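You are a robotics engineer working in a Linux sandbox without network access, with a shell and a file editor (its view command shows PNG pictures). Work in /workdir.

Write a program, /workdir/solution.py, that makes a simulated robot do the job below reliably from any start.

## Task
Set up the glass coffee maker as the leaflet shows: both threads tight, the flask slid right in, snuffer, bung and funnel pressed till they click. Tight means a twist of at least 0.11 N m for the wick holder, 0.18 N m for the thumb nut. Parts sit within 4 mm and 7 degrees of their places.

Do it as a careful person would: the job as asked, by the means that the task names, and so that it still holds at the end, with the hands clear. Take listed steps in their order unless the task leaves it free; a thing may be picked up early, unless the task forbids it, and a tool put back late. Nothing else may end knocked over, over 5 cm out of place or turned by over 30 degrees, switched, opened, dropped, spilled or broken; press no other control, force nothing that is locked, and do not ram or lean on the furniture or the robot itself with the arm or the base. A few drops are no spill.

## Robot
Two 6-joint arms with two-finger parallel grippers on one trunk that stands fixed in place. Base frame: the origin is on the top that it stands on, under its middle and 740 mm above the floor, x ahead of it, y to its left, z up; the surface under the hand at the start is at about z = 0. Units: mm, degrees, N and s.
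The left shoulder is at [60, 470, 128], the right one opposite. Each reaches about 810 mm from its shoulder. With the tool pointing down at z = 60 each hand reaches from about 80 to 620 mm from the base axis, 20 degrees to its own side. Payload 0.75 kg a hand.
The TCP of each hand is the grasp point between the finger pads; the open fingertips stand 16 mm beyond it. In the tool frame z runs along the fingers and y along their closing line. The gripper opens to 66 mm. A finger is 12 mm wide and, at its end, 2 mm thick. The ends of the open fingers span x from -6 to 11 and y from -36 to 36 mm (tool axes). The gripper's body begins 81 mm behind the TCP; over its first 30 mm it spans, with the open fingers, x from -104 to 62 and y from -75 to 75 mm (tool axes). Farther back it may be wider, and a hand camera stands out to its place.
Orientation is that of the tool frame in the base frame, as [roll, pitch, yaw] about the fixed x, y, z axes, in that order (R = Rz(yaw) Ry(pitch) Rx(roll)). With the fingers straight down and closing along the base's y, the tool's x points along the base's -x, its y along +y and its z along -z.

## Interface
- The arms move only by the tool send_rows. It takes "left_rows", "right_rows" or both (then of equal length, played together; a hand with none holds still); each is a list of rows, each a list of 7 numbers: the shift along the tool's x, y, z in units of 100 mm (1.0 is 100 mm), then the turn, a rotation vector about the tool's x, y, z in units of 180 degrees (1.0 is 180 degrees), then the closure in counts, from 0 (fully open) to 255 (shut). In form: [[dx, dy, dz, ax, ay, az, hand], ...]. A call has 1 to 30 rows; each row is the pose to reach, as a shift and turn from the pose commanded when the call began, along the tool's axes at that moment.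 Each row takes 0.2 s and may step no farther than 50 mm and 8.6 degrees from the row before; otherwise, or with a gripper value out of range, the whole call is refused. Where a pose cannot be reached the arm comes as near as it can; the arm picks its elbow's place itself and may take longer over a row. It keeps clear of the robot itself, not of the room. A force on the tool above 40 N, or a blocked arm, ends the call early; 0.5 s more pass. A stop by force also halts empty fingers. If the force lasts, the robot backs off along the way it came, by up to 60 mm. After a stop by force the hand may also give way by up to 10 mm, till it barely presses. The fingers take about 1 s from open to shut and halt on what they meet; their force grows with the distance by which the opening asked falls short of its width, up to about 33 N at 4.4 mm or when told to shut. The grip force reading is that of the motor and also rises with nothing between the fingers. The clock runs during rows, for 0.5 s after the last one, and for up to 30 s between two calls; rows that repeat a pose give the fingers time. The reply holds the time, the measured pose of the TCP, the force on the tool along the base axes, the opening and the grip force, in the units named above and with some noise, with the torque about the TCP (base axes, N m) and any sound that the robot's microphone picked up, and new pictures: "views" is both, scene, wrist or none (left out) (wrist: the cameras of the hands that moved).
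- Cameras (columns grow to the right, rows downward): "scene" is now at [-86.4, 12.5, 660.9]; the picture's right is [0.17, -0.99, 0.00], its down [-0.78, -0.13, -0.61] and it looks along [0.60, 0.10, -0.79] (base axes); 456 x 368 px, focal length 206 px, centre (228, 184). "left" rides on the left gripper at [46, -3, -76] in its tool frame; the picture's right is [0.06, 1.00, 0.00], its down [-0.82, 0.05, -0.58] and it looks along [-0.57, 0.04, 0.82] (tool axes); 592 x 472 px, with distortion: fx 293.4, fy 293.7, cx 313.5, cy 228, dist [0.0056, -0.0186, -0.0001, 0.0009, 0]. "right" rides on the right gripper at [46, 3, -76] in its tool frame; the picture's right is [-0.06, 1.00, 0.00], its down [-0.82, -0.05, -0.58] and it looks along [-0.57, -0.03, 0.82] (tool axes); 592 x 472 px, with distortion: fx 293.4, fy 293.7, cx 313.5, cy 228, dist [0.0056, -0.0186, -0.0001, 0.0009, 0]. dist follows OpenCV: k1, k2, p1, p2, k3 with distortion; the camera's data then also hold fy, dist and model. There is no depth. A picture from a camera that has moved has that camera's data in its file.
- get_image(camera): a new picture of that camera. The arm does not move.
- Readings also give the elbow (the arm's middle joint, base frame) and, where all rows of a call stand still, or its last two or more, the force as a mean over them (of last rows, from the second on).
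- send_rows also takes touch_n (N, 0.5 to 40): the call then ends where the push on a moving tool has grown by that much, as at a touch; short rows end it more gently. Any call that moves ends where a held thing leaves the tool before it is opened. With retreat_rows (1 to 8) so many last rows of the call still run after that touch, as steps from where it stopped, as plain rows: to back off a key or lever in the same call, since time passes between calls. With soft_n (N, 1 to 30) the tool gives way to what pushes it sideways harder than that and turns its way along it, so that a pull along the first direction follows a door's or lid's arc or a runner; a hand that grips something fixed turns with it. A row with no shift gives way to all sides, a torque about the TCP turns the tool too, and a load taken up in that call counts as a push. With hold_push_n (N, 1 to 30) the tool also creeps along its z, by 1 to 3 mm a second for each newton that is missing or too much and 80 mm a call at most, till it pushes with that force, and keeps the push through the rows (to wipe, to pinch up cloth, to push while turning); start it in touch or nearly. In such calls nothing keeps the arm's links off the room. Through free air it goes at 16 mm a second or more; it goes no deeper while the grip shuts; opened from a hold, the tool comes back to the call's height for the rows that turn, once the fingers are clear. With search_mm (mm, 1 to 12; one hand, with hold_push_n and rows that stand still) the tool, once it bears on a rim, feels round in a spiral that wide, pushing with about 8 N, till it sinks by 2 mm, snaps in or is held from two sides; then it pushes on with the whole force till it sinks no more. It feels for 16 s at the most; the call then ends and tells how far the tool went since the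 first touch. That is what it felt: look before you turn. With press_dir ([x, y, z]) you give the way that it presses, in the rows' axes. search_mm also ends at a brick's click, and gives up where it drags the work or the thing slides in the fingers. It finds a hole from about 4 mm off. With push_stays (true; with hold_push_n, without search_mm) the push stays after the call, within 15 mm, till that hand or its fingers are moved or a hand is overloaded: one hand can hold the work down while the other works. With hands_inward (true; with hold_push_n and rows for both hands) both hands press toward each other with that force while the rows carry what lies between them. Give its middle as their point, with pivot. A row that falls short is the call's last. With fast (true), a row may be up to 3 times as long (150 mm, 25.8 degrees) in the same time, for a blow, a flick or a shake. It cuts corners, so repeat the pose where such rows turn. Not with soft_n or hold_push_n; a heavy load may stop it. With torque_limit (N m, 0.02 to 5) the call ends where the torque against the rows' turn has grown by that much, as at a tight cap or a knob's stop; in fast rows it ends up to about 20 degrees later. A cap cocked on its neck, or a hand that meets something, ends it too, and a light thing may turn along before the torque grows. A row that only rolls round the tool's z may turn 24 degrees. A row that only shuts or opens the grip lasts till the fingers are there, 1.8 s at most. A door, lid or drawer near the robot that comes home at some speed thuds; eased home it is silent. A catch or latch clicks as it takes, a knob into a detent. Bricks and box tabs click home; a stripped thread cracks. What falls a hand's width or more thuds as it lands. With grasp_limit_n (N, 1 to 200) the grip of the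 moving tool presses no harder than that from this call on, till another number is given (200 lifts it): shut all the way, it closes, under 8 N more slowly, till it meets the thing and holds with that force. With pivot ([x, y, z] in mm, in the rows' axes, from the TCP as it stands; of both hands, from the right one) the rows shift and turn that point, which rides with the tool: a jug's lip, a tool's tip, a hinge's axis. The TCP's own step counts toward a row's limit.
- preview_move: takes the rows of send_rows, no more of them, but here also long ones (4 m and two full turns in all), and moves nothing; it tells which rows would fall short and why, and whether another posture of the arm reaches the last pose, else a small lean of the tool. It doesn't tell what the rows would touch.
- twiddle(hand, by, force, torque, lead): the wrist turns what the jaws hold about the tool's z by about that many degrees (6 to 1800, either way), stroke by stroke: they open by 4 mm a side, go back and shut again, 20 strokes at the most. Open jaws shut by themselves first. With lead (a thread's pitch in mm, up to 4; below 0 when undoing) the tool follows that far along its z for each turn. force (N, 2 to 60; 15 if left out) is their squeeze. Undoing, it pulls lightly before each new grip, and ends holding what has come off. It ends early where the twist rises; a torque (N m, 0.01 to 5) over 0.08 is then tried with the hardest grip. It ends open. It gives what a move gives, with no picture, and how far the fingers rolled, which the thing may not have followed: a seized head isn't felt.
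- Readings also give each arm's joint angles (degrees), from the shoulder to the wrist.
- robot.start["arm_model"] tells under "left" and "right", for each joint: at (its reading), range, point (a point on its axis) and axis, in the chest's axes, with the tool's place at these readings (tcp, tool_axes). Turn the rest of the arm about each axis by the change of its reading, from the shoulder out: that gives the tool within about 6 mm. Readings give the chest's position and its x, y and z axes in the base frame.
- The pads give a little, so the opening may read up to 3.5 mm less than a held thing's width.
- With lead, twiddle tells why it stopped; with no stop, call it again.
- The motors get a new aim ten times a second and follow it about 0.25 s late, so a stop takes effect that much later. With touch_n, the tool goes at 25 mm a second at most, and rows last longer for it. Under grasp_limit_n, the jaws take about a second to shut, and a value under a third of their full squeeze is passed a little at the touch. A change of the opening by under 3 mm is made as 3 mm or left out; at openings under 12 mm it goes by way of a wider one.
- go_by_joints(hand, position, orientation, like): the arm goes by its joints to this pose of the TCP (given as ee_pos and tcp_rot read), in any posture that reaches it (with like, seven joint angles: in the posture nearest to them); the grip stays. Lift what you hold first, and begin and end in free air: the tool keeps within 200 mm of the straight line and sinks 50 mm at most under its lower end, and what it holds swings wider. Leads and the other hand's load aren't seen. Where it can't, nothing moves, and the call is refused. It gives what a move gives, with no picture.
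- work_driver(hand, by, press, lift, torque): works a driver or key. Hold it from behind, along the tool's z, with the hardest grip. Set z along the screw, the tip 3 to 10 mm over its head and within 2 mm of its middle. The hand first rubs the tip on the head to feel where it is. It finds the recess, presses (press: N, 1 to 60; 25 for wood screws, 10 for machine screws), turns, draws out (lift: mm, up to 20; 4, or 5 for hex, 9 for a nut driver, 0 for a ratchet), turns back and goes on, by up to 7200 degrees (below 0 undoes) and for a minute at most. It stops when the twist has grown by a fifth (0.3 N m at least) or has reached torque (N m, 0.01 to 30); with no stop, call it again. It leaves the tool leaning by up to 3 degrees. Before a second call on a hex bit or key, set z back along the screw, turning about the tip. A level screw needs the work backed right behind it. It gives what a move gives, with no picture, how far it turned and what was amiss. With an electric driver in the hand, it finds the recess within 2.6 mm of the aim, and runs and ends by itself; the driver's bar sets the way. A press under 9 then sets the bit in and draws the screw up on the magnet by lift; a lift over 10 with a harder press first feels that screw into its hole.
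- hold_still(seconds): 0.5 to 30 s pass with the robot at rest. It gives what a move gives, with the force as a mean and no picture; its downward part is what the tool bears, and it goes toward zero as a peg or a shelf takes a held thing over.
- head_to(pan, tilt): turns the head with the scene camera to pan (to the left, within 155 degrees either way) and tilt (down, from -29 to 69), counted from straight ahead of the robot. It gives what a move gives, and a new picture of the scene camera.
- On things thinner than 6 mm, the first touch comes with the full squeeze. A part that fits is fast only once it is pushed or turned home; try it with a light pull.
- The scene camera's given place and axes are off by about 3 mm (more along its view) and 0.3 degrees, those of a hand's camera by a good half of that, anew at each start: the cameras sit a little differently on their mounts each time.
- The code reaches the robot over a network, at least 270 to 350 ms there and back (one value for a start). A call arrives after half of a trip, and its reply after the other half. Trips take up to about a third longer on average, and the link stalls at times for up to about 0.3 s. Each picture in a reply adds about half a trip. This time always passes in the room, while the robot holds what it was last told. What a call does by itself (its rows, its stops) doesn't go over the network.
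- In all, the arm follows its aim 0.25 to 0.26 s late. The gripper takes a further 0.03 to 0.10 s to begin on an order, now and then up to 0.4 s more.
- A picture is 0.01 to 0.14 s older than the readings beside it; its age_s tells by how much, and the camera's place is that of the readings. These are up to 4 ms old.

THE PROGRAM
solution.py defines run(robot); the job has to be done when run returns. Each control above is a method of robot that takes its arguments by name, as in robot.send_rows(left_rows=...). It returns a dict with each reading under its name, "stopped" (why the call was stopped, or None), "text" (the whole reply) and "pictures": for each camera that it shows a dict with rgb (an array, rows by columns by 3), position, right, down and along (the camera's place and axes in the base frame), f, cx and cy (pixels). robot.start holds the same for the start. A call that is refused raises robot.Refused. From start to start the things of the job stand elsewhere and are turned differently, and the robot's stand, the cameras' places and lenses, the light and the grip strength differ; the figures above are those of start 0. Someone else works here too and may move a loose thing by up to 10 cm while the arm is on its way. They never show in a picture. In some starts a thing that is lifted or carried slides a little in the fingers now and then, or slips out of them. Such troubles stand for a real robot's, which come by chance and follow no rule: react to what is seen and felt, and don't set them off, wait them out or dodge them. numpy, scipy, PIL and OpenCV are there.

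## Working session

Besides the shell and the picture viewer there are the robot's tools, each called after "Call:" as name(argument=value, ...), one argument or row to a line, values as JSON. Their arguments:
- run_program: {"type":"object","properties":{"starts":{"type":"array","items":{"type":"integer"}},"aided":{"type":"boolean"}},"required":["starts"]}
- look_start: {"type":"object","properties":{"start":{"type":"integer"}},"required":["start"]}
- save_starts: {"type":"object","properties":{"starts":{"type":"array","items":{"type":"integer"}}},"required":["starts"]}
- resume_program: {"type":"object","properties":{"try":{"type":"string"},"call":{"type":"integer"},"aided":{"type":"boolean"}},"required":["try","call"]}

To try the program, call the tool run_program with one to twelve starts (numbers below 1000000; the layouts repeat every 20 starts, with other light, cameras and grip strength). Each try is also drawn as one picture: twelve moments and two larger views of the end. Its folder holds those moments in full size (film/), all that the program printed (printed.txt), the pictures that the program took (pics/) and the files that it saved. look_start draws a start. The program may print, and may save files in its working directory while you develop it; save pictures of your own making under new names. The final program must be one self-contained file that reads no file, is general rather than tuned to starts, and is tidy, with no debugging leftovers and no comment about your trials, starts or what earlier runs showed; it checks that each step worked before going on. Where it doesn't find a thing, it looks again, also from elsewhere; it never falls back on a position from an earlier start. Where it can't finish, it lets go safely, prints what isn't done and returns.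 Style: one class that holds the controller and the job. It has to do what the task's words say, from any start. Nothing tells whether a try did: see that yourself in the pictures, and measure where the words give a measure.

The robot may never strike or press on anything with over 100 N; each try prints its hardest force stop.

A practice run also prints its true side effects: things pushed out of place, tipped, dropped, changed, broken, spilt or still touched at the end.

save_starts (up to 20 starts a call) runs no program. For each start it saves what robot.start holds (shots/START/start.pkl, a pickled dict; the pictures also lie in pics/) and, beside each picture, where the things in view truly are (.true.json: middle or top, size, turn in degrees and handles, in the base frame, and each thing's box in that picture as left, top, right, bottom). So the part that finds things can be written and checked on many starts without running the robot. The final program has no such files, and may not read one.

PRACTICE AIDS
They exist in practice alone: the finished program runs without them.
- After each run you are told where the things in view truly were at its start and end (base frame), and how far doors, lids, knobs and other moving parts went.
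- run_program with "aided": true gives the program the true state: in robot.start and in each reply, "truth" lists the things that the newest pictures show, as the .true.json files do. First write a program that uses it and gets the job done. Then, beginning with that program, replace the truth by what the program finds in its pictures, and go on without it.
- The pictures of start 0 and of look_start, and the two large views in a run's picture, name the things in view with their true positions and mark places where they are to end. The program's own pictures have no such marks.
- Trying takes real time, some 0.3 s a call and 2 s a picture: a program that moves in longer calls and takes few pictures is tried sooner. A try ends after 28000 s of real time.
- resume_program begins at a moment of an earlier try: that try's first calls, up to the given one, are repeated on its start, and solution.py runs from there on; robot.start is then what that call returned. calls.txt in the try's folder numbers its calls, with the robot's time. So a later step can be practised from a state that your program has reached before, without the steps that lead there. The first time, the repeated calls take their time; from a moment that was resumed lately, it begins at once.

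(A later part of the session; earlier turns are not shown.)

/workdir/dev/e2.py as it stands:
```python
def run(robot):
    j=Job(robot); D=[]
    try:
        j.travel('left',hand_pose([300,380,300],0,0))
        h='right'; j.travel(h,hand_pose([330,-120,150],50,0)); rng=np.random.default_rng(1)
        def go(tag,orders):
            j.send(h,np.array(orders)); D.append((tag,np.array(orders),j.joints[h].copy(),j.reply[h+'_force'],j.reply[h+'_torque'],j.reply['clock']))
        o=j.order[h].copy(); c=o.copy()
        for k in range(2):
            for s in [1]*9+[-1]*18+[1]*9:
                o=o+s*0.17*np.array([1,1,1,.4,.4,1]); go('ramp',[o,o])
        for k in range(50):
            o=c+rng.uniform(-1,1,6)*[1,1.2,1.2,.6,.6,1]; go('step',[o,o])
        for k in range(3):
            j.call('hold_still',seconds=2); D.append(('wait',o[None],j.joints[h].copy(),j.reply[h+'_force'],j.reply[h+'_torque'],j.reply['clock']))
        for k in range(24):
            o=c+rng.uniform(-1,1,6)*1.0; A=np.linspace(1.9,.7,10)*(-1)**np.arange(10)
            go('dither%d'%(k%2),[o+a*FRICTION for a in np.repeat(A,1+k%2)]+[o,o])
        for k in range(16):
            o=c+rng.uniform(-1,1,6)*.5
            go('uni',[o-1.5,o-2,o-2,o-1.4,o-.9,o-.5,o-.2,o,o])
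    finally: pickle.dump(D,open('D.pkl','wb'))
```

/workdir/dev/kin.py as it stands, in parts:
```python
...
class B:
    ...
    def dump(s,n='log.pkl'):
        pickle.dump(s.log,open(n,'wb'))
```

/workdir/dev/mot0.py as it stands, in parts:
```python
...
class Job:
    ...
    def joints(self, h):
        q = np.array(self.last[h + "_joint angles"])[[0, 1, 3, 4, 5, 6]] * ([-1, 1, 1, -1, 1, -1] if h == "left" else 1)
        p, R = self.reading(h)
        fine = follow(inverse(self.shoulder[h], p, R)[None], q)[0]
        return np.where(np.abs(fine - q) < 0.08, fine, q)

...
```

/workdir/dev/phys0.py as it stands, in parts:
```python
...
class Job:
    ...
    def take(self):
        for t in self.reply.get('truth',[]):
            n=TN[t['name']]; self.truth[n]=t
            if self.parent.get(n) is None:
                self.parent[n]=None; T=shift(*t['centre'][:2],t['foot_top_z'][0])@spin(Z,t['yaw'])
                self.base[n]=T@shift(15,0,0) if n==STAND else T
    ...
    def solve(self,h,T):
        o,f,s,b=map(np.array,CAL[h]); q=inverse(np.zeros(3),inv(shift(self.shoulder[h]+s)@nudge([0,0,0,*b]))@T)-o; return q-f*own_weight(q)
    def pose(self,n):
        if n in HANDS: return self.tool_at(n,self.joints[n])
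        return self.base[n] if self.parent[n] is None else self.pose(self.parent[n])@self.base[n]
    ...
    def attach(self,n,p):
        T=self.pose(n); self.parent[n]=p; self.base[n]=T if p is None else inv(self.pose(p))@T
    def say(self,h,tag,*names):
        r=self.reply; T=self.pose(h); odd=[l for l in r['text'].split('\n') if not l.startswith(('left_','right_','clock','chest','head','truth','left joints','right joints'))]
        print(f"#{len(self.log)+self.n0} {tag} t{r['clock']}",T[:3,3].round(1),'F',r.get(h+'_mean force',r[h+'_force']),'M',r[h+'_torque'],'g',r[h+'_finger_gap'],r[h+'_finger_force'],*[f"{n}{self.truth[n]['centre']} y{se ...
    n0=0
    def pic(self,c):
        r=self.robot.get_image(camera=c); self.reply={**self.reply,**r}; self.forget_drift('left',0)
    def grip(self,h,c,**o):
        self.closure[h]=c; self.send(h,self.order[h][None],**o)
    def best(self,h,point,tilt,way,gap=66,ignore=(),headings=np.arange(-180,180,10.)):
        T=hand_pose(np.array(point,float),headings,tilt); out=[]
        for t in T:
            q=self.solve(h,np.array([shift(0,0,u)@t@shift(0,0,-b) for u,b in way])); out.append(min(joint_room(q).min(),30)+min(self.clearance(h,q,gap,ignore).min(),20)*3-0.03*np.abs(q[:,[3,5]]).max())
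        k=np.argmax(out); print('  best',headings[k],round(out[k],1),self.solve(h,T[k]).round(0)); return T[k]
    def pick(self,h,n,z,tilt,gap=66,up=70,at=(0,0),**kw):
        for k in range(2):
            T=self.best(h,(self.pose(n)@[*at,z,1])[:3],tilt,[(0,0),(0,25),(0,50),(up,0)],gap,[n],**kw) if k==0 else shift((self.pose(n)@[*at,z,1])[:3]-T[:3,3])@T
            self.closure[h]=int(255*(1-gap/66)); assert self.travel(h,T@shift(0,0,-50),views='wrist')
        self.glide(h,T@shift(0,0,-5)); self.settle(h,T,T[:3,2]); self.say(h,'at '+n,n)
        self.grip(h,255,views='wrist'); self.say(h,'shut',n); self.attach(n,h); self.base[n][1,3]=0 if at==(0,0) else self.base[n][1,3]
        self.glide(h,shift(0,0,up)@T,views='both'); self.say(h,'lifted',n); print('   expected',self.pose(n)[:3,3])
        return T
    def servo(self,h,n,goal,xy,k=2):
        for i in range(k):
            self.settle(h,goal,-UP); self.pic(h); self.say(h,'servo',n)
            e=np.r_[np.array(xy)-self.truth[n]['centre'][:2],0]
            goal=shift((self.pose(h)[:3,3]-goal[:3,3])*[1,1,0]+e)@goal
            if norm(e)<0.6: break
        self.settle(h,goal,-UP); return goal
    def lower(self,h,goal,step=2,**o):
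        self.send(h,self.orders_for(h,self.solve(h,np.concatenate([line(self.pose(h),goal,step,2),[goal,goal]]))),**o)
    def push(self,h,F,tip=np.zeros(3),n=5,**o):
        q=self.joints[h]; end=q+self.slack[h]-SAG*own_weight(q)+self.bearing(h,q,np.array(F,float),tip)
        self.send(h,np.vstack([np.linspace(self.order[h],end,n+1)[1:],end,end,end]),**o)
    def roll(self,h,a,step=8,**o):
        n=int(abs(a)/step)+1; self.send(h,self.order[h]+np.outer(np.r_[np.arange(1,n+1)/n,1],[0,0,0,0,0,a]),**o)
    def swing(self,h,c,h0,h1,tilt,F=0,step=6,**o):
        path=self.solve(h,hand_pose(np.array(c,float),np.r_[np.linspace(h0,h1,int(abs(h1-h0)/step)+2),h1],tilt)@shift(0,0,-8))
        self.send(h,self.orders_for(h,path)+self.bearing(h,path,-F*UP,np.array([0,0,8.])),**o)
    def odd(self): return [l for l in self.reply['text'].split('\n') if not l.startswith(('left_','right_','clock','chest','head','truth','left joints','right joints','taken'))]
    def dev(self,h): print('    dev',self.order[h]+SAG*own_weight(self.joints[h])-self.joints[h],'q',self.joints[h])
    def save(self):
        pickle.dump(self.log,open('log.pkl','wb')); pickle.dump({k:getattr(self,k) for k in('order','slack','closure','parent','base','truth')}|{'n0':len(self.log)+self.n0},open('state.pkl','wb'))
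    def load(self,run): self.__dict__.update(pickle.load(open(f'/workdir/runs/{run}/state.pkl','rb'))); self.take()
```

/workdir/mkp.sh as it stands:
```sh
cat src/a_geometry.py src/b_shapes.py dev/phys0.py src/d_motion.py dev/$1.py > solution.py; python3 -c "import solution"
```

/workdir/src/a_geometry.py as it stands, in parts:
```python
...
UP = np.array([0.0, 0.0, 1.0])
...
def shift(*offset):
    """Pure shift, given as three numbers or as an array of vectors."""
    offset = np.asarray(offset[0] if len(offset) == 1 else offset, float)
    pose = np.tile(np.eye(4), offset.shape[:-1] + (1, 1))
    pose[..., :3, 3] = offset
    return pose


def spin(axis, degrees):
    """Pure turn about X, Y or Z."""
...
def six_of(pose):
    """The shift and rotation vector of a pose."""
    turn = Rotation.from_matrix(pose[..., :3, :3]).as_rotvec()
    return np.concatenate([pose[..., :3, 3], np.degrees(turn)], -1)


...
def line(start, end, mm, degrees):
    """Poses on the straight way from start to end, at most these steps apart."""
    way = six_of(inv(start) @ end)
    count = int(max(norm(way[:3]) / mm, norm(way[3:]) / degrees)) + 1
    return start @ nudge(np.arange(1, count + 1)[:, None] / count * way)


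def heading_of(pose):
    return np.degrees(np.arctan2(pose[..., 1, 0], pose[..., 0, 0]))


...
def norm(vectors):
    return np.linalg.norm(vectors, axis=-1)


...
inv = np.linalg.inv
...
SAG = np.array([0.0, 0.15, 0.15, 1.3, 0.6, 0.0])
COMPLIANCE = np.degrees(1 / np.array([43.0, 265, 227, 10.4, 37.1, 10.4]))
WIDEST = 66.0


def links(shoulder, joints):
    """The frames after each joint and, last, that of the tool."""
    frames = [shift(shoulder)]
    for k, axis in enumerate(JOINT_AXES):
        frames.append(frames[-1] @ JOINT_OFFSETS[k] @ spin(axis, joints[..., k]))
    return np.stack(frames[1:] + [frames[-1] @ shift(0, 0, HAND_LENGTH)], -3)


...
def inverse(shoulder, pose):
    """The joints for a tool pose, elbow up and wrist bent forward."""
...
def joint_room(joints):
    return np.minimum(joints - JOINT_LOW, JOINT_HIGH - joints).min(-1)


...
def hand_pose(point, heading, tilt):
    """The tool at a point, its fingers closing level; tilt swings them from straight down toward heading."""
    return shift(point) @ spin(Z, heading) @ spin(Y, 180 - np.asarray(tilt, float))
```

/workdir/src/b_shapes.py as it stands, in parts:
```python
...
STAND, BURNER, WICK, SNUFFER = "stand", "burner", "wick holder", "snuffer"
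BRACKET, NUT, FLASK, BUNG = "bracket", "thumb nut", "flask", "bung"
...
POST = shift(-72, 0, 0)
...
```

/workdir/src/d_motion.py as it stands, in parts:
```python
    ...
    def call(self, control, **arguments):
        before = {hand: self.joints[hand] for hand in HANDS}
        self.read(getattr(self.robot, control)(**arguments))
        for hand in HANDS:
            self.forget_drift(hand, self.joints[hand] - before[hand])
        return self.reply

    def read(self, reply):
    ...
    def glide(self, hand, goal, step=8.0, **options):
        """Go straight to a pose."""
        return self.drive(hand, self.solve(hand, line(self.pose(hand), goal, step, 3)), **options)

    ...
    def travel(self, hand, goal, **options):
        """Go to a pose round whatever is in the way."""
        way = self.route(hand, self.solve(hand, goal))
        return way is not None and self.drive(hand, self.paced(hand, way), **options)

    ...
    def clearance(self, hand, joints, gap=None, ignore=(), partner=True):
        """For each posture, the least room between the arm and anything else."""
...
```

Call:
resume_program(
  try="016_start1",
  call=143,
  aided=true,
)

```text
start 1: the program ran to its end; ended at 369 s after 37 calls; force stops 0; side effects: coffee burner is still touched; coffee wick is still touched; picture: runs/017_start1/film.png
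truly, at the start (base frame, mm): coffee maker stand middle [221.0, -12.0, 104.0], turned 94.0 degrees; spirit burner middle [297.0, -221.0, 18.0], turned 106.0 degrees; flask bracket middle [101.0, -177.0, 10.0], turned 104.0 degrees; coffee flask middle [233.0, 204.0, 63.0], turned 69.0 degrees; filter rod middle [100.0, 288.0, 75.0], turned 57.0 degrees; funnel lid middle [243.0, 323.0, 17.0], turned 119.0 degrees; wick holder middle [354.0, 8.0, 14.0], turned 67.0 degrees; snuffer cap middle [257.0, -321.0, 9.0], turned 61.0 degrees; thumb nut middle [168.0, -379.0, 12.0], turned 70.0 degrees; rubber bung middle [351.0, 95.0, 12.0], turned 110.0 degrees; glass funnel middle [56.0, 221.0, 127.0], turned 57.0 degrees; funnel holder middle [70.0, 248.0, 65.0], turned 57.0 degrees
truly, at the end (base frame, mm): coffee maker stand middle [221.0, -13.0, 104.0], turned 93.0 degrees; spirit burner middle [219.0, 1.0, 24.0], turned 71.0 degrees; flask bracket middle [101.0, -177.0, 10.0], turned 104.0 degrees; coffee flask middle [233.0, 204.0, 63.0], turned 69.0 degrees; filter rod middle [100.0, 288.0, 75.0], turned 57.0 degrees; funnel lid middle [243.0, 323.0, 17.0], turned 119.0 degrees; wick holder middle [219.0, 2.0, 46.0], turned 1.0 degrees; snuffer cap middle [257.0, -321.0, 9.0], turned 61.0 degrees; thumb nut middle [168.0, -379.0, 12.0], turned 70.0 degrees; rubber bung middle [351.0, 95.0, 12.0], turned 110.0 degrees; glass funnel middle [56.0, 221.0, 127.0], turned 57.0 degrees; funnel holder middle [70.0, 248.0, 65.0], turned 57.0 degrees; leaflet middle [-205.0, 25.0, 133.0], turned 96.0 degrees
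#148 shut t320.5 [217.3   3.8  52.1] F [-0.07, 1.04, 2.46] M [0.02, 0.0, 0.05] g 29.8 31.8 wick holder[220.0, 2.0, 46.0] y78.0 t0
a 127.5 d5 0.17 0.12 21.3 29.6 
a 125.0 d5 0.51 0.06 21.0 29.6 [68.0, 109.0, 94.0]
a 122.5 d5 0.34 0.12 21.4 29.6 
a 120.0 d5 -0.09 0.13 20.8 29.6 [63.0, 108.0, 94.0]
a 117.5 d5 0.36 0.2 22.5 29.6 
a 115.0 d5 0.41 0.12 20.4 29.6 [58.0, 107.0, 94.0]
a 112.5 d5 0.31 0.17 19.7 29.6 
a 110.0 d5 0.40 0.2 22.2 29.6 [53.0, 106.0, 94.0]
a 107.5 d5 0.54 0.24 22.4 29.6 
a 105.0 d5 0.46 0.2 20.5 29.4 [49.0, 103.0, 94.0]
a 102.5 d5 0.56 0.22 23.5 29.4 
a 100.0 d5 0.75 0.27 22.1 29.4 [44.0, 101.0, 94.0]
a 97.5 d5 0.63 0.22 22.1 29.4 
a 95.0 d5 0.38 0.25 19.7 29.4 [39.0, 99.0, 93.0]
a 92.5 d5 0.52 0.24 19.6 29.4 
a 90.0 d5 0.50 0.28 21.9 29.4 [34.0, 96.0, 93.0]
a 87.5 d5 0.47 0.23 20.8 29.4 
a 85.0 d5 0.69 0.31 21.6 29.4 [30.0, 93.0, 93.0]
a 82.5 d5 0.81 0.27 19.3 29.4 
a 80.0 d5 0.48 0.29 21.8 29.4 [25.0, 90.0, 93.0]
a 77.5 d5 0.77 0.31 22.9 29.4 
a 75.0 d5 0.40 0.25 15.3 29.4 [20.0, 86.0, 93.0]
a 72.5 d5 0.67 0.27 13.7 29.4 
a 70.0 d5 0.75 0.3 14.7 29.4 [15.0, 81.0, 93.0]
a 67.5 d5 0.78 0.3 13.8 29.4 
a 65.0 d5 0.66 0.26 18.4 29.4 [10.0, 78.0, 93.0]
a 62.5 d5 0.53 0.29 17.6 29.4 
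a 60.0 d5 0.55 0.3 17.0 29.4 [5.0, 74.0, 93.0]
a 57.5 d5 0.68 0.28 18.3 29.4 
a 55.0 d5 0.86 0.28 18.1 29.4 [1.0, 71.0, 93.0]
#179 end t368.6 [217.5   4.1  45.9] F [0.7, 4.2, 18.1] M [0.05, 0.32, 0.28] g 29.4 31.7 wick holder[219.0, 2.0, 46.0] y1.0 t1 burner[219.0, 2.0, 24.0] y71.0 t1
```

```bash
cd /workdir
python3 - <<'E'
s=open('src/a_geometry.py').read()
s=s.replace("[43.0, 265, 227, 10.4, 37.1, 10.4]","[43.0, 265, 227, 20, 37.1, 22]").replace("WIDEST = 66.0","WIDEST = 66.0\nPAD = shift(0, 0, 8)")
s=s.replace('''"""The tool at a point, its fingers closing level; tilt swings them from straight down toward heading."""
    return shift(point) @ spin(Z, heading) @ spin(Y, 180 - np.asarray(tilt, float))''','''"""The tool with its pads at a point, closing level; tilt swings the fingers from straight down toward heading."""
    return shift(point) @ spin(Z, heading) @ spin(Y, 180 - np.asarray(tilt, float)) @ inv(PAD)''')
open('src/a_geometry.py','w').write(s)
s=open('dev/phys0.py').read()
s=s.replace("h1],tilt)@shift(0,0,-8))\n","h1],tilt))\n")
a=s.index("        for k in range(2):\n            T=self.best"); b=s.index("        self.glide(h,T@shift(0,0,-5))")
s=s[:a]+'''        for k in range(3):
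            p=(self.pose(n)@[*at,z,1])[:3]
            if k and norm(p-p0)<3: break
            p0=p; T=self.best(h,p,tilt,[(0,0),(0,25),(0,50),(up,0)],gap,[n],**({'headings':kw['rel']+heading_of(self.pose(n))} if 'rel' in kw else kw))
            self.closure[h]=int(255*(1-gap/66)); assert self.travel(h,T@shift(0,0,-50),views='wrist')
'''+s[b:]
s=s.replace("def push(self,h,F,tip=np.zeros(3)","def push(self,h,F,tip=np.array([0,0,8.])")
s=s.replace("    def dev(self,h)","""    def leave(self,h,n,gap,back=50,*names):
        self.push(h,[0,0,0],n=2); self.grip(h,int(255*(1-gap/66)),views='wrist'); self.attach(n,None); self.take()
        self.glide(h,self.pose(h)@shift(0,0,-back),views='both'); self.say(h,'left',n,*names)
    def dev(self,h)""")
s=s.replace("print(f\"#{len(self.log)+self.n0} {tag} t{r['clock']}\",T[:3,3].round(1)","print(f\"{tag} t{r['clock']}\",(T@PAD)[:3,3].round(1)")
s=s.replace("if not l.startswith(('left_','right_','clock','chest','head','truth','left joints','right joints'))]","if not l.startswith(('left_','right_','clock','chest','head','truth','left joints','right joints','taken'))]")
open('dev/phys0.py','w').write(s)
E
cat > dev/e4.py <<'E'

def run(robot):
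    j=Job(robot); h='right'; j.load('017_start1')
    try:
        j.leave(h,WICK,42,50,BURNER)
        j.pick(h,SNUFFER,11,0,40)
        xy=j.truth[WICK]['centre'][:2]
        T=j.best(h,[*xy,47.3+11],-10,[(0,0),(20,0),(50,0)],18,[WICK,BURNER,SNUFFER])
        T=shift(*xy,47.3)@spin(Z,heading_of(T)+180-(heading_of(j.pose(h))+180)+heading_of(j.pose(SNUFFER)))@inv(j.base[SNUFFER])
        assert j.travel(h,shift(0,0,45)@T,views='both'); j.glide(h,shift(0,0,19)@T); G=j.servo(h,SNUFFER,shift(0,0,16)@T,xy)
        for d in (8,13,18):
            j.lower(h,shift(0,0,-d)@G,views='wrist'); j.say(h,'down',SNUFFER)
        for F in (6,9,12,16,22):
            j.push(h,[0,0,-F],views='wrist'); j.say(h,'push',SNUFFER)
        j.leave(h,SNUFFER,30)
        j.pick(h,BRACKET,12,0,45,at=(-45,0),rel=np.array([0,180.]))
        goal=j.pose(STAND)@shift(-26.6,0,176.5); T=goal@inv(j.base[BRACKET]); print(j.solve(h,T),goal[:3,3])
        assert j.travel(h,shift(0,0,55)@T,views='both'); j.glide(h,shift(0,0,37)@T); G=j.servo(h,BRACKET,shift(0,0,34)@T,goal[:2,3])
        for d in (12,20,26,36):
            j.lower(h,shift(0,0,-d)@G,views='wrist'); j.say(h,'down',BRACKET,STAND)
    finally: j.save()
E
sh mkp.sh e4; tail -1 runs/017_start1/calls.txt
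```

```text
180 368.6 s send_rows
```

Call:
resume_program(
  try="017_start1",
  call=180,
  aided=true,
)

```text
start 1: the program ran to its end; ended at 488 s after 51 calls; force stops 0; side effects: coffee fork is still touched; picture: runs/018_start1/film.png
truly, at the start (base frame, mm): coffee maker stand middle [221.0, -12.0, 104.0], turned 94.0 degrees; spirit burner middle [297.0, -221.0, 18.0], turned 106.0 degrees; flask bracket middle [101.0, -177.0, 10.0], turned 104.0 degrees; coffee flask middle [233.0, 204.0, 63.0], turned 69.0 degrees; filter rod middle [100.0, 288.0, 75.0], turned 57.0 degrees; funnel lid middle [243.0, 323.0, 17.0], turned 119.0 degrees; wick holder middle [354.0, 8.0, 14.0], turned 67.0 degrees; snuffer cap middle [257.0, -321.0, 9.0], turned 61.0 degrees; thumb nut middle [168.0, -379.0, 12.0], turned 70.0 degrees; rubber bung middle [351.0, 95.0, 12.0], turned 110.0 degrees; glass funnel middle [56.0, 221.0, 127.0], turned 57.0 degrees; funnel holder middle [70.0, 248.0, 65.0], turned 57.0 degrees
truly, at the end (base frame, mm): coffee maker stand middle [221.0, -13.0, 104.0], turned 93.0 degrees; spirit burner middle [220.0, 1.0, 24.0], turned 71.0 degrees; flask bracket middle [221.0, -24.0, 186.0], turned 93.0 degrees; coffee flask middle [233.0, 204.0, 63.0], turned 69.0 degrees; filter rod middle [100.0, 288.0, 75.0], turned 57.0 degrees; funnel lid middle [243.0, 323.0, 17.0], turned 119.0 degrees; wick holder middle [220.0, 1.0, 46.0], turned 0.0 degrees; snuffer cap middle [220.0, 1.0, 56.0], turned 148.0 degrees; thumb nut middle [168.0, -379.0, 12.0], turned 70.0 degrees; rubber bung middle [351.0, 95.0, 12.0], turned 110.0 degrees; glass funnel middle [56.0, 221.0, 127.0], turned 57.0 degrees;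 funnel holder middle [70.0, 248.0, 65.0], turned 57.0 degrees; leaflet middle [-205.0, 25.0, 133.0], turned 96.0 degrees
 0.01, 0.06] g 16.6 31.5 snuffer[220.0, 1.0, 66.0] y150.0 t0
down t425.1 [219.4   1.2  63. ] F [-0.23, 1.34, 1.45] M [-0.06, 0.0, 0.01] g 16.6 32.0 snuffer[220.0, 1.0, 61.0] y150.0 t0
down t427.3 [219.4   1.5  59. ] F [1.03, 1.34, 5.92] M [-0.06, 0.04, 0.04] g 16.6 32.2 snuffer[220.0, 2.0, 57.0] y150.0 t0
push t429.9 [219.1   1.1  58.9] F [-0.03, -1.41, 8.2] M [0.07, 0.02, 0.06] g 16.6 32.0 snuffer[220.0, 1.0, 57.0] y150.0 t0
push t432.6 [219.    1.3  58. ] F [1.06, 1.22, 10.24] M [-0.02, -0.07, 0.06] g 16.6 31.5 snuffer[220.0, 1.0, 56.0] y150.0 t0 heard: snap
push t435.2 [219.    1.1  57.9] F [-0.16, -1.56, 13.31] M [0.09, -0.05, 0.04] g 16.6 32.0 snuffer[220.0, 1.0, 56.0] y149.0 t0
push t437.9 [218.9   1.1  57.8] F [1.1, -0.46, 16.76] M [0.07, -0.08, 0.04] g 16.6 31.9 snuffer[220.0, 1.0, 56.0] y149.0 t0
push t440.5 [219.1   1.   53.9] F [1.12, 2.05, 18.53] M [0.07, -0.07, 0.06] g 16.4 32.3 snuffer[220.0, 1.0, 56.0] y148.0 t0
left t446.3 [217.7   0.3 101.2] F [0.4, -0.8, -2.7] M [0.08, 0.05, 0.04] g 30.4 0.1 snuffer[220.0, 1.0, 56.0] y148.0 t0
  best 104.0 41.2 [ 78.  -5. 139.   4.  44. -25.]
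at bracket t458.2 [ 112.2 -220.9   12.1] F [0.1, -0.1, 2.1] M [0.01, 0.01, -0.06] g 45.4 0.0 bracket[101.0, -177.0, 10.0] y104.0 t0
shut t459.7 [ 112.1 -222.    11.3] F [-0.46, 0.09, 1.81] M [-0.03, 0.01, 0.03] g 23.2 32.2 bracket[101.0, -177.0, 10.0] y104.0 t0
lifted t462.7 [ 112.3 -220.6   83.5] F [-0.4, 0.3, -2.4] M [0.0, 0.02, -0.05] g 23.2 32.2 bracket[102.0, -175.0, 82.0] y105.0 t0
   expected [ 100.69 -175.67   72.44]
[ 66.78  13.42  78.19   3.72  86.93 -24.21] [221.61 -24.58 176.5 ]
servo t471.3 [223.4 -71.2 221.6] F [1.3, 4.2, 1.7] M [-0.08, 0.01, -0.03] g 23.2 32.2 bracket[223.0, -23.0, 219.0] y93.0 t0
servo t478.0 [221.7 -73.6 222.1] F [0.7, 1.4, -0.1] M [-0.02, -0.04, 0.01] g 23.2 32.4 bracket[222.0, -25.0, 219.0] y93.0 t1
down t481.1 [222.  -72.9 209.6] F [2.56, 6.08, 1.8] M [-0.09, -0.01, -0.03] g 23.2 32.3 bracket[222.0, -24.0, 207.0] y93.0 t0 stand[221.0, -13.0, 104.0] y93.0 t0
down t483.3 [221.9 -72.  202.9] F [2.57, 5.16, 1.94] M [-0.07, 0.03, 0.05] g 23.2 31.7 bracket[222.0, -24.0, 200.0] y93.0 t0 stand[221.0, -13.0, 104.0] y93.0 t0
down t485.6 [221.9 -71.9 197.2] F [2.5, 4.96, 1.35] M [-0.04, 0.05, 0.01] g 23.2 31.9 bracket[222.0, -24.0, 195.0] y93.0 t0 stand[221.0, -13.0, 104.0] y93.0 t0
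down t488.2 [221.6 -71.9 188.4] F [2.84, 5.17, 1.99] M [-0.07, 0.0, -0.02] g 23.2 32.0 bracket[221.0, -24.0, 186.0] y93.0 t0 stand[221.0, -13.0, 104.0] y93.0 t0
```

```bash
cd /workdir; head -c 2500 $(ls -d runs/* | tail -1)/printed.txt
```

```text
left t374.5 [224.    8.3  88.2] F [-2.9, -8.7, -1.3] M [-0.01, -0.03, -0.04] g 42.4 0.1 wick holder[220.0, 1.0, 46.0] y1.0 t0 burner[220.0, 1.0, 24.0] y71.0 t0
  best 40.0 37.7 [ 36.  -6. 141.   4.  43.  -3.]
at snuffer t393.9 [ 256.6 -321.    11.3] F [-0.6, 0.6, 1.1] M [0.02, -0.03, -0.03] g 39.4 0.0 snuffer[257.0, -321.0, 9.0] y61.0 t0
shut t395.4 [ 256.1 -320.5   10.9] F [0.63, -0.42, 2.15] M [-0.02, 0.08, -0.03] g 16.6 32.4 snuffer[257.0, -320.0, 9.0] y60.0 t0
lifted t398.4 [ 257.5 -321.2   82.7] F [-0.1, -0.6, -2.8] M [0.02, -0.04, 0.01] g 16.6 31.7 snuffer[259.0, -321.0, 80.0] y60.0 t1
   expected [ 258.4  -320.43   71.82]
  best 130.0 88.4 [ 74.  35.  69.  -4.  80. -53.]
servo t415.6 [220.5   0.3  73.1] F [0.8, 3.5, 1.4] M [-0.08, 0.03, 0.0] g 16.6 32.1 snuffer[221.0, 0.0, 71.0] y150.0 t0
servo t418.1 [219.1   1.6  75.3] F [0.1, 2.4, 1.2] M [-0.09, -0.03, -0.03] g 16.6 31.6 snuffer[220.0, 2.0, 73.0] y150.0 t0
down t422.9 [218.9   0.6  67.4] F [0.01, 1.45, 1.83] M [-0.05, 0.01, 0.06] g 16.6 31.5 snuffer[220.0, 1.0, 66.0] y150.0 t0
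down t425.1 [219.4   1.2  63. ] F [-0.23, 1.34, 1.45] M [-0.06, 0.0, 0.01] g 16.6 32.0 snuffer[220.0, 1.0, 61.0] y150.0 t0
down t427.3 [219.4   1.5  59. ] F [1.03, 1.34, 5.92] M [-0.06, 0.04, 0.04] g 16.6 32.2 snuffer[220.0, 2.0, 57.0] y150.0 t0
push t429.9 [219.1   1.1  58.9] F [-0.03, -1.41, 8.2] M [0.07, 0.02, 0.06] g 16.6 32.0 snuffer[220.0, 1.0, 57.0] y150.0 t0
push t432.6 [219.    1.3  58. ] F [1.06, 1.22, 10.24] M [-0.02, -0.07, 0.06] g 16.6 31.5 snuffer[220.0, 1.0, 56.0] y150.0 t0 heard: snap
push t435.2 [219.    1.1  57.9] F [-0.16, -1.56, 13.31] M [0.09, -0.05, 0.04] g 16.6 32.0 snuffer[220.0, 1.0, 56.0] y149.0 t0
push t437.9 [218.9   1.1  57.8] F [1.1, -0.46, 16.76] M [0.07, -0.08, 0.04] g 16.6 31.9 snuffer[220.0, 1.0, 56.0] y149.0 t0
push t440.5 [219.1   1.   53.9] F [1.12, 2.05, 18.53] M [0.07, -0.07, 0.06] g 16.4 32.3 snuffer[220.0, 1.0, 56.0] y148.0 t0
left t446.3 [217.7   0.3 101.2] F [0.4, -0.8, -2.7] M [0.08, 0.05, 0.04] g 30.4 0.1 snuffer[220.0, 1.0, 56.0] y148.0 t0
  best 104.0 41.2 [ 78.  -5. 139.   4.  44. -25.]
at bracket t458.2 [ 112.2 -220.9   12.1] F [0.1, -0.1, 2.1] M [0.01, 0.01, -0.06] g 45.4 0.0 bracket[101.0, -177.0, 10.0] y104.0 t0
shut t459.7 [ 112.1 -222.    11.3] F [-0.46, 0.09, 1.81] M [-0.03, 0.01, 0.03] g 23.2 32.2 bracket[101.0, -177.0, 10.0] y104.0 t0
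lifted t462.7 [ 112.3 -220.6   83.5] F [-0.4, 0.3, -2.4] M [0.0, 0.02, -0.05] g 23.2 32.2 bracket[102.0, -175.0, 82.0] y105.0 t0
   exp
```

```bash
cd /workdir
cat > dev/e4.py <<'E'

def run(robot):
    j=Job(robot); h='right'; j.load('018_start1')
    try:
        j.leave(h,BRACKET,36,50,STAND)
        j.pick(h,NUT,18,0,46)
        post=(j.pose(STAND)@POST)[:3,3]; print(post)
        T=j.best(h,post+[0,0,196+18],0,[(0,0),(20,0),(50,0)],28,[NUT,BRACKET,STAND])
        assert j.travel(h,shift(0,0,45)@T,views='both'); j.glide(h,shift(0,0,18)@T); G=j.servo(h,NUT,shift(0,0,15)@T,post[:2]+[.3,0])
        for d in (6,10,14):
            j.lower(h,shift(0,0,-d)@G,views='wrist'); j.say(h,'down',NUT)
        j.push(h,[0,0,-4]); j.roll(h,90,views='wrist'); j.say(h,'roll',NUT,STAND); j.push(h,[0,0,0]); j.dev(h)
        for k in range(3):
            j.call('twiddle',hand=h,by=360,force=15,torque=0.25,lead=1.0); j.pic(h); j.say(h,'twiddle',NUT,STAND,BRACKET); print(j.joints[h])
    finally: j.save()
E
sh mkp.sh e4; tail -1 runs/018_start1/calls.txt
```

```text
231 488.2 s send_rows
```

Call:
resume_program(
  try="018_start1",
  call=231,
  aided=true,
)

```text
start 1: the program crashed; ended at 520 s after 17 calls; force stops 0; side effects: none; picture: runs/019_start1/film.png
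truly, at the start (base frame, mm): coffee maker stand middle [221.0, -12.0, 104.0], turned 94.0 degrees; spirit burner middle [297.0, -221.0, 18.0], turned 106.0 degrees; flask bracket middle [101.0, -177.0, 10.0], turned 104.0 degrees; coffee flask middle [233.0, 204.0, 63.0], turned 69.0 degrees; filter rod middle [100.0, 288.0, 75.0], turned 57.0 degrees; funnel lid middle [243.0, 323.0, 17.0], turned 119.0 degrees; wick holder middle [354.0, 8.0, 14.0], turned 67.0 degrees; snuffer cap middle [257.0, -321.0, 9.0], turned 61.0 degrees; thumb nut middle [168.0, -379.0, 12.0], turned 70.0 degrees; rubber bung middle [351.0, 95.0, 12.0], turned 110.0 degrees; glass funnel middle [56.0, 221.0, 127.0], turned 57.0 degrees; funnel holder middle [70.0, 248.0, 65.0], turned 57.0 degrees
truly, at the end (base frame, mm): coffee maker stand middle [221.0, -13.0, 104.0], turned 93.0 degrees; spirit burner middle [220.0, 1.0, 24.0], turned 71.0 degrees; flask bracket middle [221.0, -24.0, 185.0], turned 93.0 degrees; coffee flask middle [233.0, 204.0, 63.0], turned 69.0 degrees; filter rod middle [100.0, 288.0, 75.0], turned 57.0 degrees; funnel lid middle [243.0, 323.0, 17.0], turned 119.0 degrees; wick holder middle [220.0, 1.0, 46.0], turned 0.0 degrees; snuffer cap middle [220.0, 1.0, 56.0], turned 148.0 degrees; thumb nut middle [168.0, -379.0, 12.0], turned 70.0 degrees; rubber bung middle [351.0, 95.0, 12.0], turned 110.0 degrees; glass funnel middle [56.0, 221.0, 127.0], turned 57.0 degrees; funnel holder middle [70.0, 248.0, 65.0], turned 57.0 degrees
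left t494.0 [220.5 -71.8 238.6] F [-3.4, -5.5, -3.1] M [0.0, -0.09, -0.01] g 36.0 0.0 bracket[221.0, -24.0, 185.0] y93.0 t2 stand[221.0, -13.0, 104.0] y93.0 t0
  best 60.0 39.9 [ 39. -30. 159.   4.  49. -19.]
at thumb nut t506.0 [ 166.7 -380.2   33.2] F [0.6, 0.3, 2.2] M [-0.05, 0.09, -0.02] g 46.0 0.0 thumb nut[168.0, -379.0, 12.0] y70.0 t0 right hand out of reach, approached as far as the arm can: row 1 (row 1: the arm would meet the robot's body; short by 16.0 mm and 2.0 degrees)
shut t507.6 [ 166.  -379.2   33.5] F [1.35, 1.83, 1.06] M [-0.01, 0.08, -0.06] g 0.0 22.9 thumb nut[168.0, -379.0, 12.0] y70.0 t0
lifted t510.2 [ 166.1 -380.2   87.3] F [0.4, -0.2, -2.1] M [0.09, -0.01, 0.02] g 0.0 23.7 thumb nut[168.0, -379.0, 12.0] y70.0 t0
   expected [ 166.87 -378.89   53.83]
[223.98 -69.92   0.  ]
  best 70.0 79.6 [67. 14. 73.  4. 92. -2.]
servo t519.4 [223.7 -70.  228.8] F [1.3, 4.1, 0.3] M [0.03, -0.02, 0.06] g 0.0 23.3 thumb nut[168.0, -379.0, 12.0] y70.0 t0
Traceback (most recent call last):
  File "solution.py", line 559, in run
    assert j.travel(h,shift(0,0,45)@T,views='both'); j.glide(h,shift(0,0,18)@T); G=j.servo(h,NUT,shift(0,0,15)@T,post[:2]+[.3,0])
                                                                                   ~~~~~~~^^^^^^^^^^^^^^^^^^^^^^^^^^^^^^^^^^^^^^^
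  File "solution.py", line 351, in servo
    self.settle(h,goal,-UP); self.pic(h); self.say(h,'servo',n)
    ~~~~~~~~~~~^^^^^^^^^^^^
  File "solution.py", line 443, in settle
    self.drive(hand, target - np.outer([1, 1, 0.6, 0.25, 0], back))
    ~~~~~~~~~~^^^^^^^^^^^^^^^^^^^^^^^^^^^^^^^^^^^^^^^^^^^^^^^^^^^^^
  File "solution.py", line 425, in drive
    arrived = self.send(hand, np.vstack([orders, orders[-1]]), **options)
  File "solution.py", line 404, in send
    reply = self.call("send_rows", **{hand + "_rows": rows}, **options)
  File "solution.py", line 379, in call
    self.read(getattr(self.robot, control)(**arguments))
              ~~~~~~~~~~~~~~~~~~~~~~~~~~~~^^^^^^^^^^^^^
Refused: row 1 steps farther than a row can; nothing moved
```

```bash
cd /workdir; head -c 1800 $(ls -d runs/* | tail -1)/printed.txt
```

```text
left t494.0 [220.5 -71.8 238.6] F [-3.4, -5.5, -3.1] M [0.0, -0.09, -0.01] g 36.0 0.0 bracket[221.0, -24.0, 185.0] y93.0 t2 stand[221.0, -13.0, 104.0] y93.0 t0
  best 60.0 39.9 [ 39. -30. 159.   4.  49. -19.]
at thumb nut t506.0 [ 166.7 -380.2   33.2] F [0.6, 0.3, 2.2] M [-0.05, 0.09, -0.02] g 46.0 0.0 thumb nut[168.0, -379.0, 12.0] y70.0 t0 right hand out of reach, approached as far as the arm can: row 1 (row 1: the arm would meet the robot's body; short by 16.0 mm and 2.0 degrees)
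shut t507.6 [ 166.  -379.2   33.5] F [1.35, 1.83, 1.06] M [-0.01, 0.08, -0.06] g 0.0 22.9 thumb nut[168.0, -379.0, 12.0] y70.0 t0
lifted t510.2 [ 166.1 -380.2   87.3] F [0.4, -0.2, -2.1] M [0.09, -0.01, 0.02] g 0.0 23.7 thumb nut[168.0, -379.0, 12.0] y70.0 t0
   expected [ 166.87 -378.89   53.83]
[223.98 -69.92   0.  ]
  best 70.0 79.6 [67. 14. 73.  4. 92. -2.]
servo t519.4 [223.7 -70.  228.8] F [1.3, 4.1, 0.3] M [0.03, -0.02, 0.06] g 0.0 23.3 thumb nut[168.0, -379.0, 12.0] y70.0 t0
Traceback (most recent call last):
  File "solution.py", line 559, in run
    assert j.travel(h,shift(0,0,45)@T,views='both'); j.glide(h,shift(0,0,18)@T); G=j.servo(h,NUT,shift(0,0,15)@T,post[:2]+[.3,0])
                                                                                   ~~~~~~~^^^^^^^^^^^^^^^^^^^^^^^^^^^^^^^^^^^^^^^
  File "solution.py", line 351, in servo
    self.settle(h,goal,-UP); self.pic(h); self.say(h,'servo',n)
    ~~~~~~~~~~~^^^^^^^^^^^^
  File "solution.py", line 443, in settle
    self.drive(hand, target - np.outer([1, 1, 0.6, 0.25, 0], back))
    ~~~~~~~~~~^^^^^^^^^^^^^^^^
```

```bash
cd /workdir; cat > dev/e5.py <<'E'

def run(robot):
    j=Job(robot); h='right'; D=[]; rng=np.random.default_rng(0); S=j.shoulder[h]; j.walls=[]
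    try:
        j.travel('left',hand_pose([300,480,300],0,0)); j.travel(h,hand_pose([330,-330,250],27,0)); j.parent={}
        while len(D)<260:
            kind='base' if len(D)<180 else 'trunk'
            head=rng.uniform(-180,180); tilt=rng.choice([0,0,rng.uniform(-50,70)]); z=rng.choice([20,20,rng.uniform(20,250)])
            if kind=='base': az=rng.uniform(-20,110); c=S*[1,1,0]; r0,r1=330,40
            else: az=rng.uniform(-130,0); c=np.zeros(3); r0,r1=260,0
            u=np.array([np.cos(np.radians(az)),np.sin(np.radians(az)),0])
            A=hand_pose(c+u*r0+z*UP,head,tilt); B=hand_pose(c+u*r1+z*UP,head,tilt)
            q=inverse(S,A)
            if joint_room(q)<5 or j.clearance(h,q[None])[0]<8: continue
            Q=inverse(S,line(A,B,4,3)); ok=np.logical_and.accumulate(joint_room(Q)>-3)
            if j.clearance(h,Q[ok]).min()>12: continue
            B=links(S,Q[ok][-1])[6]
            way=np.linspace(j.order[h],q,9)[1:]
            if j.clearance(h,way).min()<8: continue
            P=np.concatenate([links(S,way)[:,6],B[None]]); st=six_of(inv(links(S,j.order[h])[6])@P)/np.repeat([100,180],3)
            try: r=robot.preview_move(right_rows=[[*map(float,s),0] for s in st])
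            except robot.Refused as e: print(e); continue
            D.append((kind,A,B,r['text']))
            if len(D)<4: print(r['text'])
    finally: pickle.dump(D,open('D.pkl','wb'))
E
sh mkp.sh e5
```

```text
(no output)
```

Call:
run_program(
  starts=[1],
  aided=true,
)

```text
start 1: the program ran to its end; ended at 98 s after 262 calls; force stops 0; side effects: none; picture: runs/020_start1/film.png
truly, at the start (base frame, mm): coffee maker stand middle [221.0, -12.0, 104.0], turned 94.0 degrees; spirit burner middle [297.0, -221.0, 18.0], turned 106.0 degrees; flask bracket middle [101.0, -177.0, 10.0], turned 104.0 degrees; coffee flask middle [233.0, 204.0, 63.0], turned 69.0 degrees; filter rod middle [100.0, 288.0, 75.0], turned 57.0 degrees; funnel lid middle [243.0, 323.0, 17.0], turned 119.0 degrees; wick holder middle [354.0, 8.0, 14.0], turned 67.0 degrees; snuffer cap middle [257.0, -321.0, 9.0], turned 61.0 degrees; thumb nut middle [168.0, -379.0, 12.0], turned 70.0 degrees; rubber bung middle [351.0, 95.0, 12.0], turned 110.0 degrees; glass funnel middle [56.0, 221.0, 127.0], turned 57.0 degrees; funnel holder middle [70.0, 248.0, 65.0], turned 57.0 degrees
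truly, at the end (base frame, mm): coffee maker stand middle [221.0, -12.0, 104.0], turned 94.0 degrees; spirit burner middle [297.0, -221.0, 18.0], turned 106.0 degrees; flask bracket middle [101.0, -177.0, 10.0], turned 104.0 degrees; coffee flask middle [233.0, 204.0, 63.0], turned 69.0 degrees; filter rod middle [100.0, 288.0, 75.0], turned 57.0 degrees; funnel lid middle [243.0, 323.0, 17.0], turned 119.0 degrees; wick holder middle [354.0, 8.0, 14.0], turned 67.0 degrees; snuffer cap middle [257.0, -321.0, 9.0], turned 61.0 degrees; thumb nut middle [168.0, -379.0, 12.0], turned 70.0 degrees; rubber bung middle [351.0, 95.0, 12.0], turned 110.0 degrees; glass funnel middle [56.0, 221.0, 127.0], turned 57.0 degrees; funnel holder middle [70.0, 248.0, 65.0], turned 57.0 degrees
right hand would fall short: row 9 (row 9: the arm would meet the robot's body; short by 34.0 mm and 0.0 degrees; no clear posture reaches the last pose from here; it does with the tool turned by [12.0, -7.0, -6.0] degrees about the base axes)
right hand would fall short: row 9 (row 9: the arm would meet the robot's body; short by 113.0 mm and 0.0 degrees; no clear posture reaches the last pose from here)
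right hand would fall short: row 9 (row 9: the arm would meet the robot's body; short by 112.0 mm and 0.0 degrees; no clear posture reaches the last pose from here)
```

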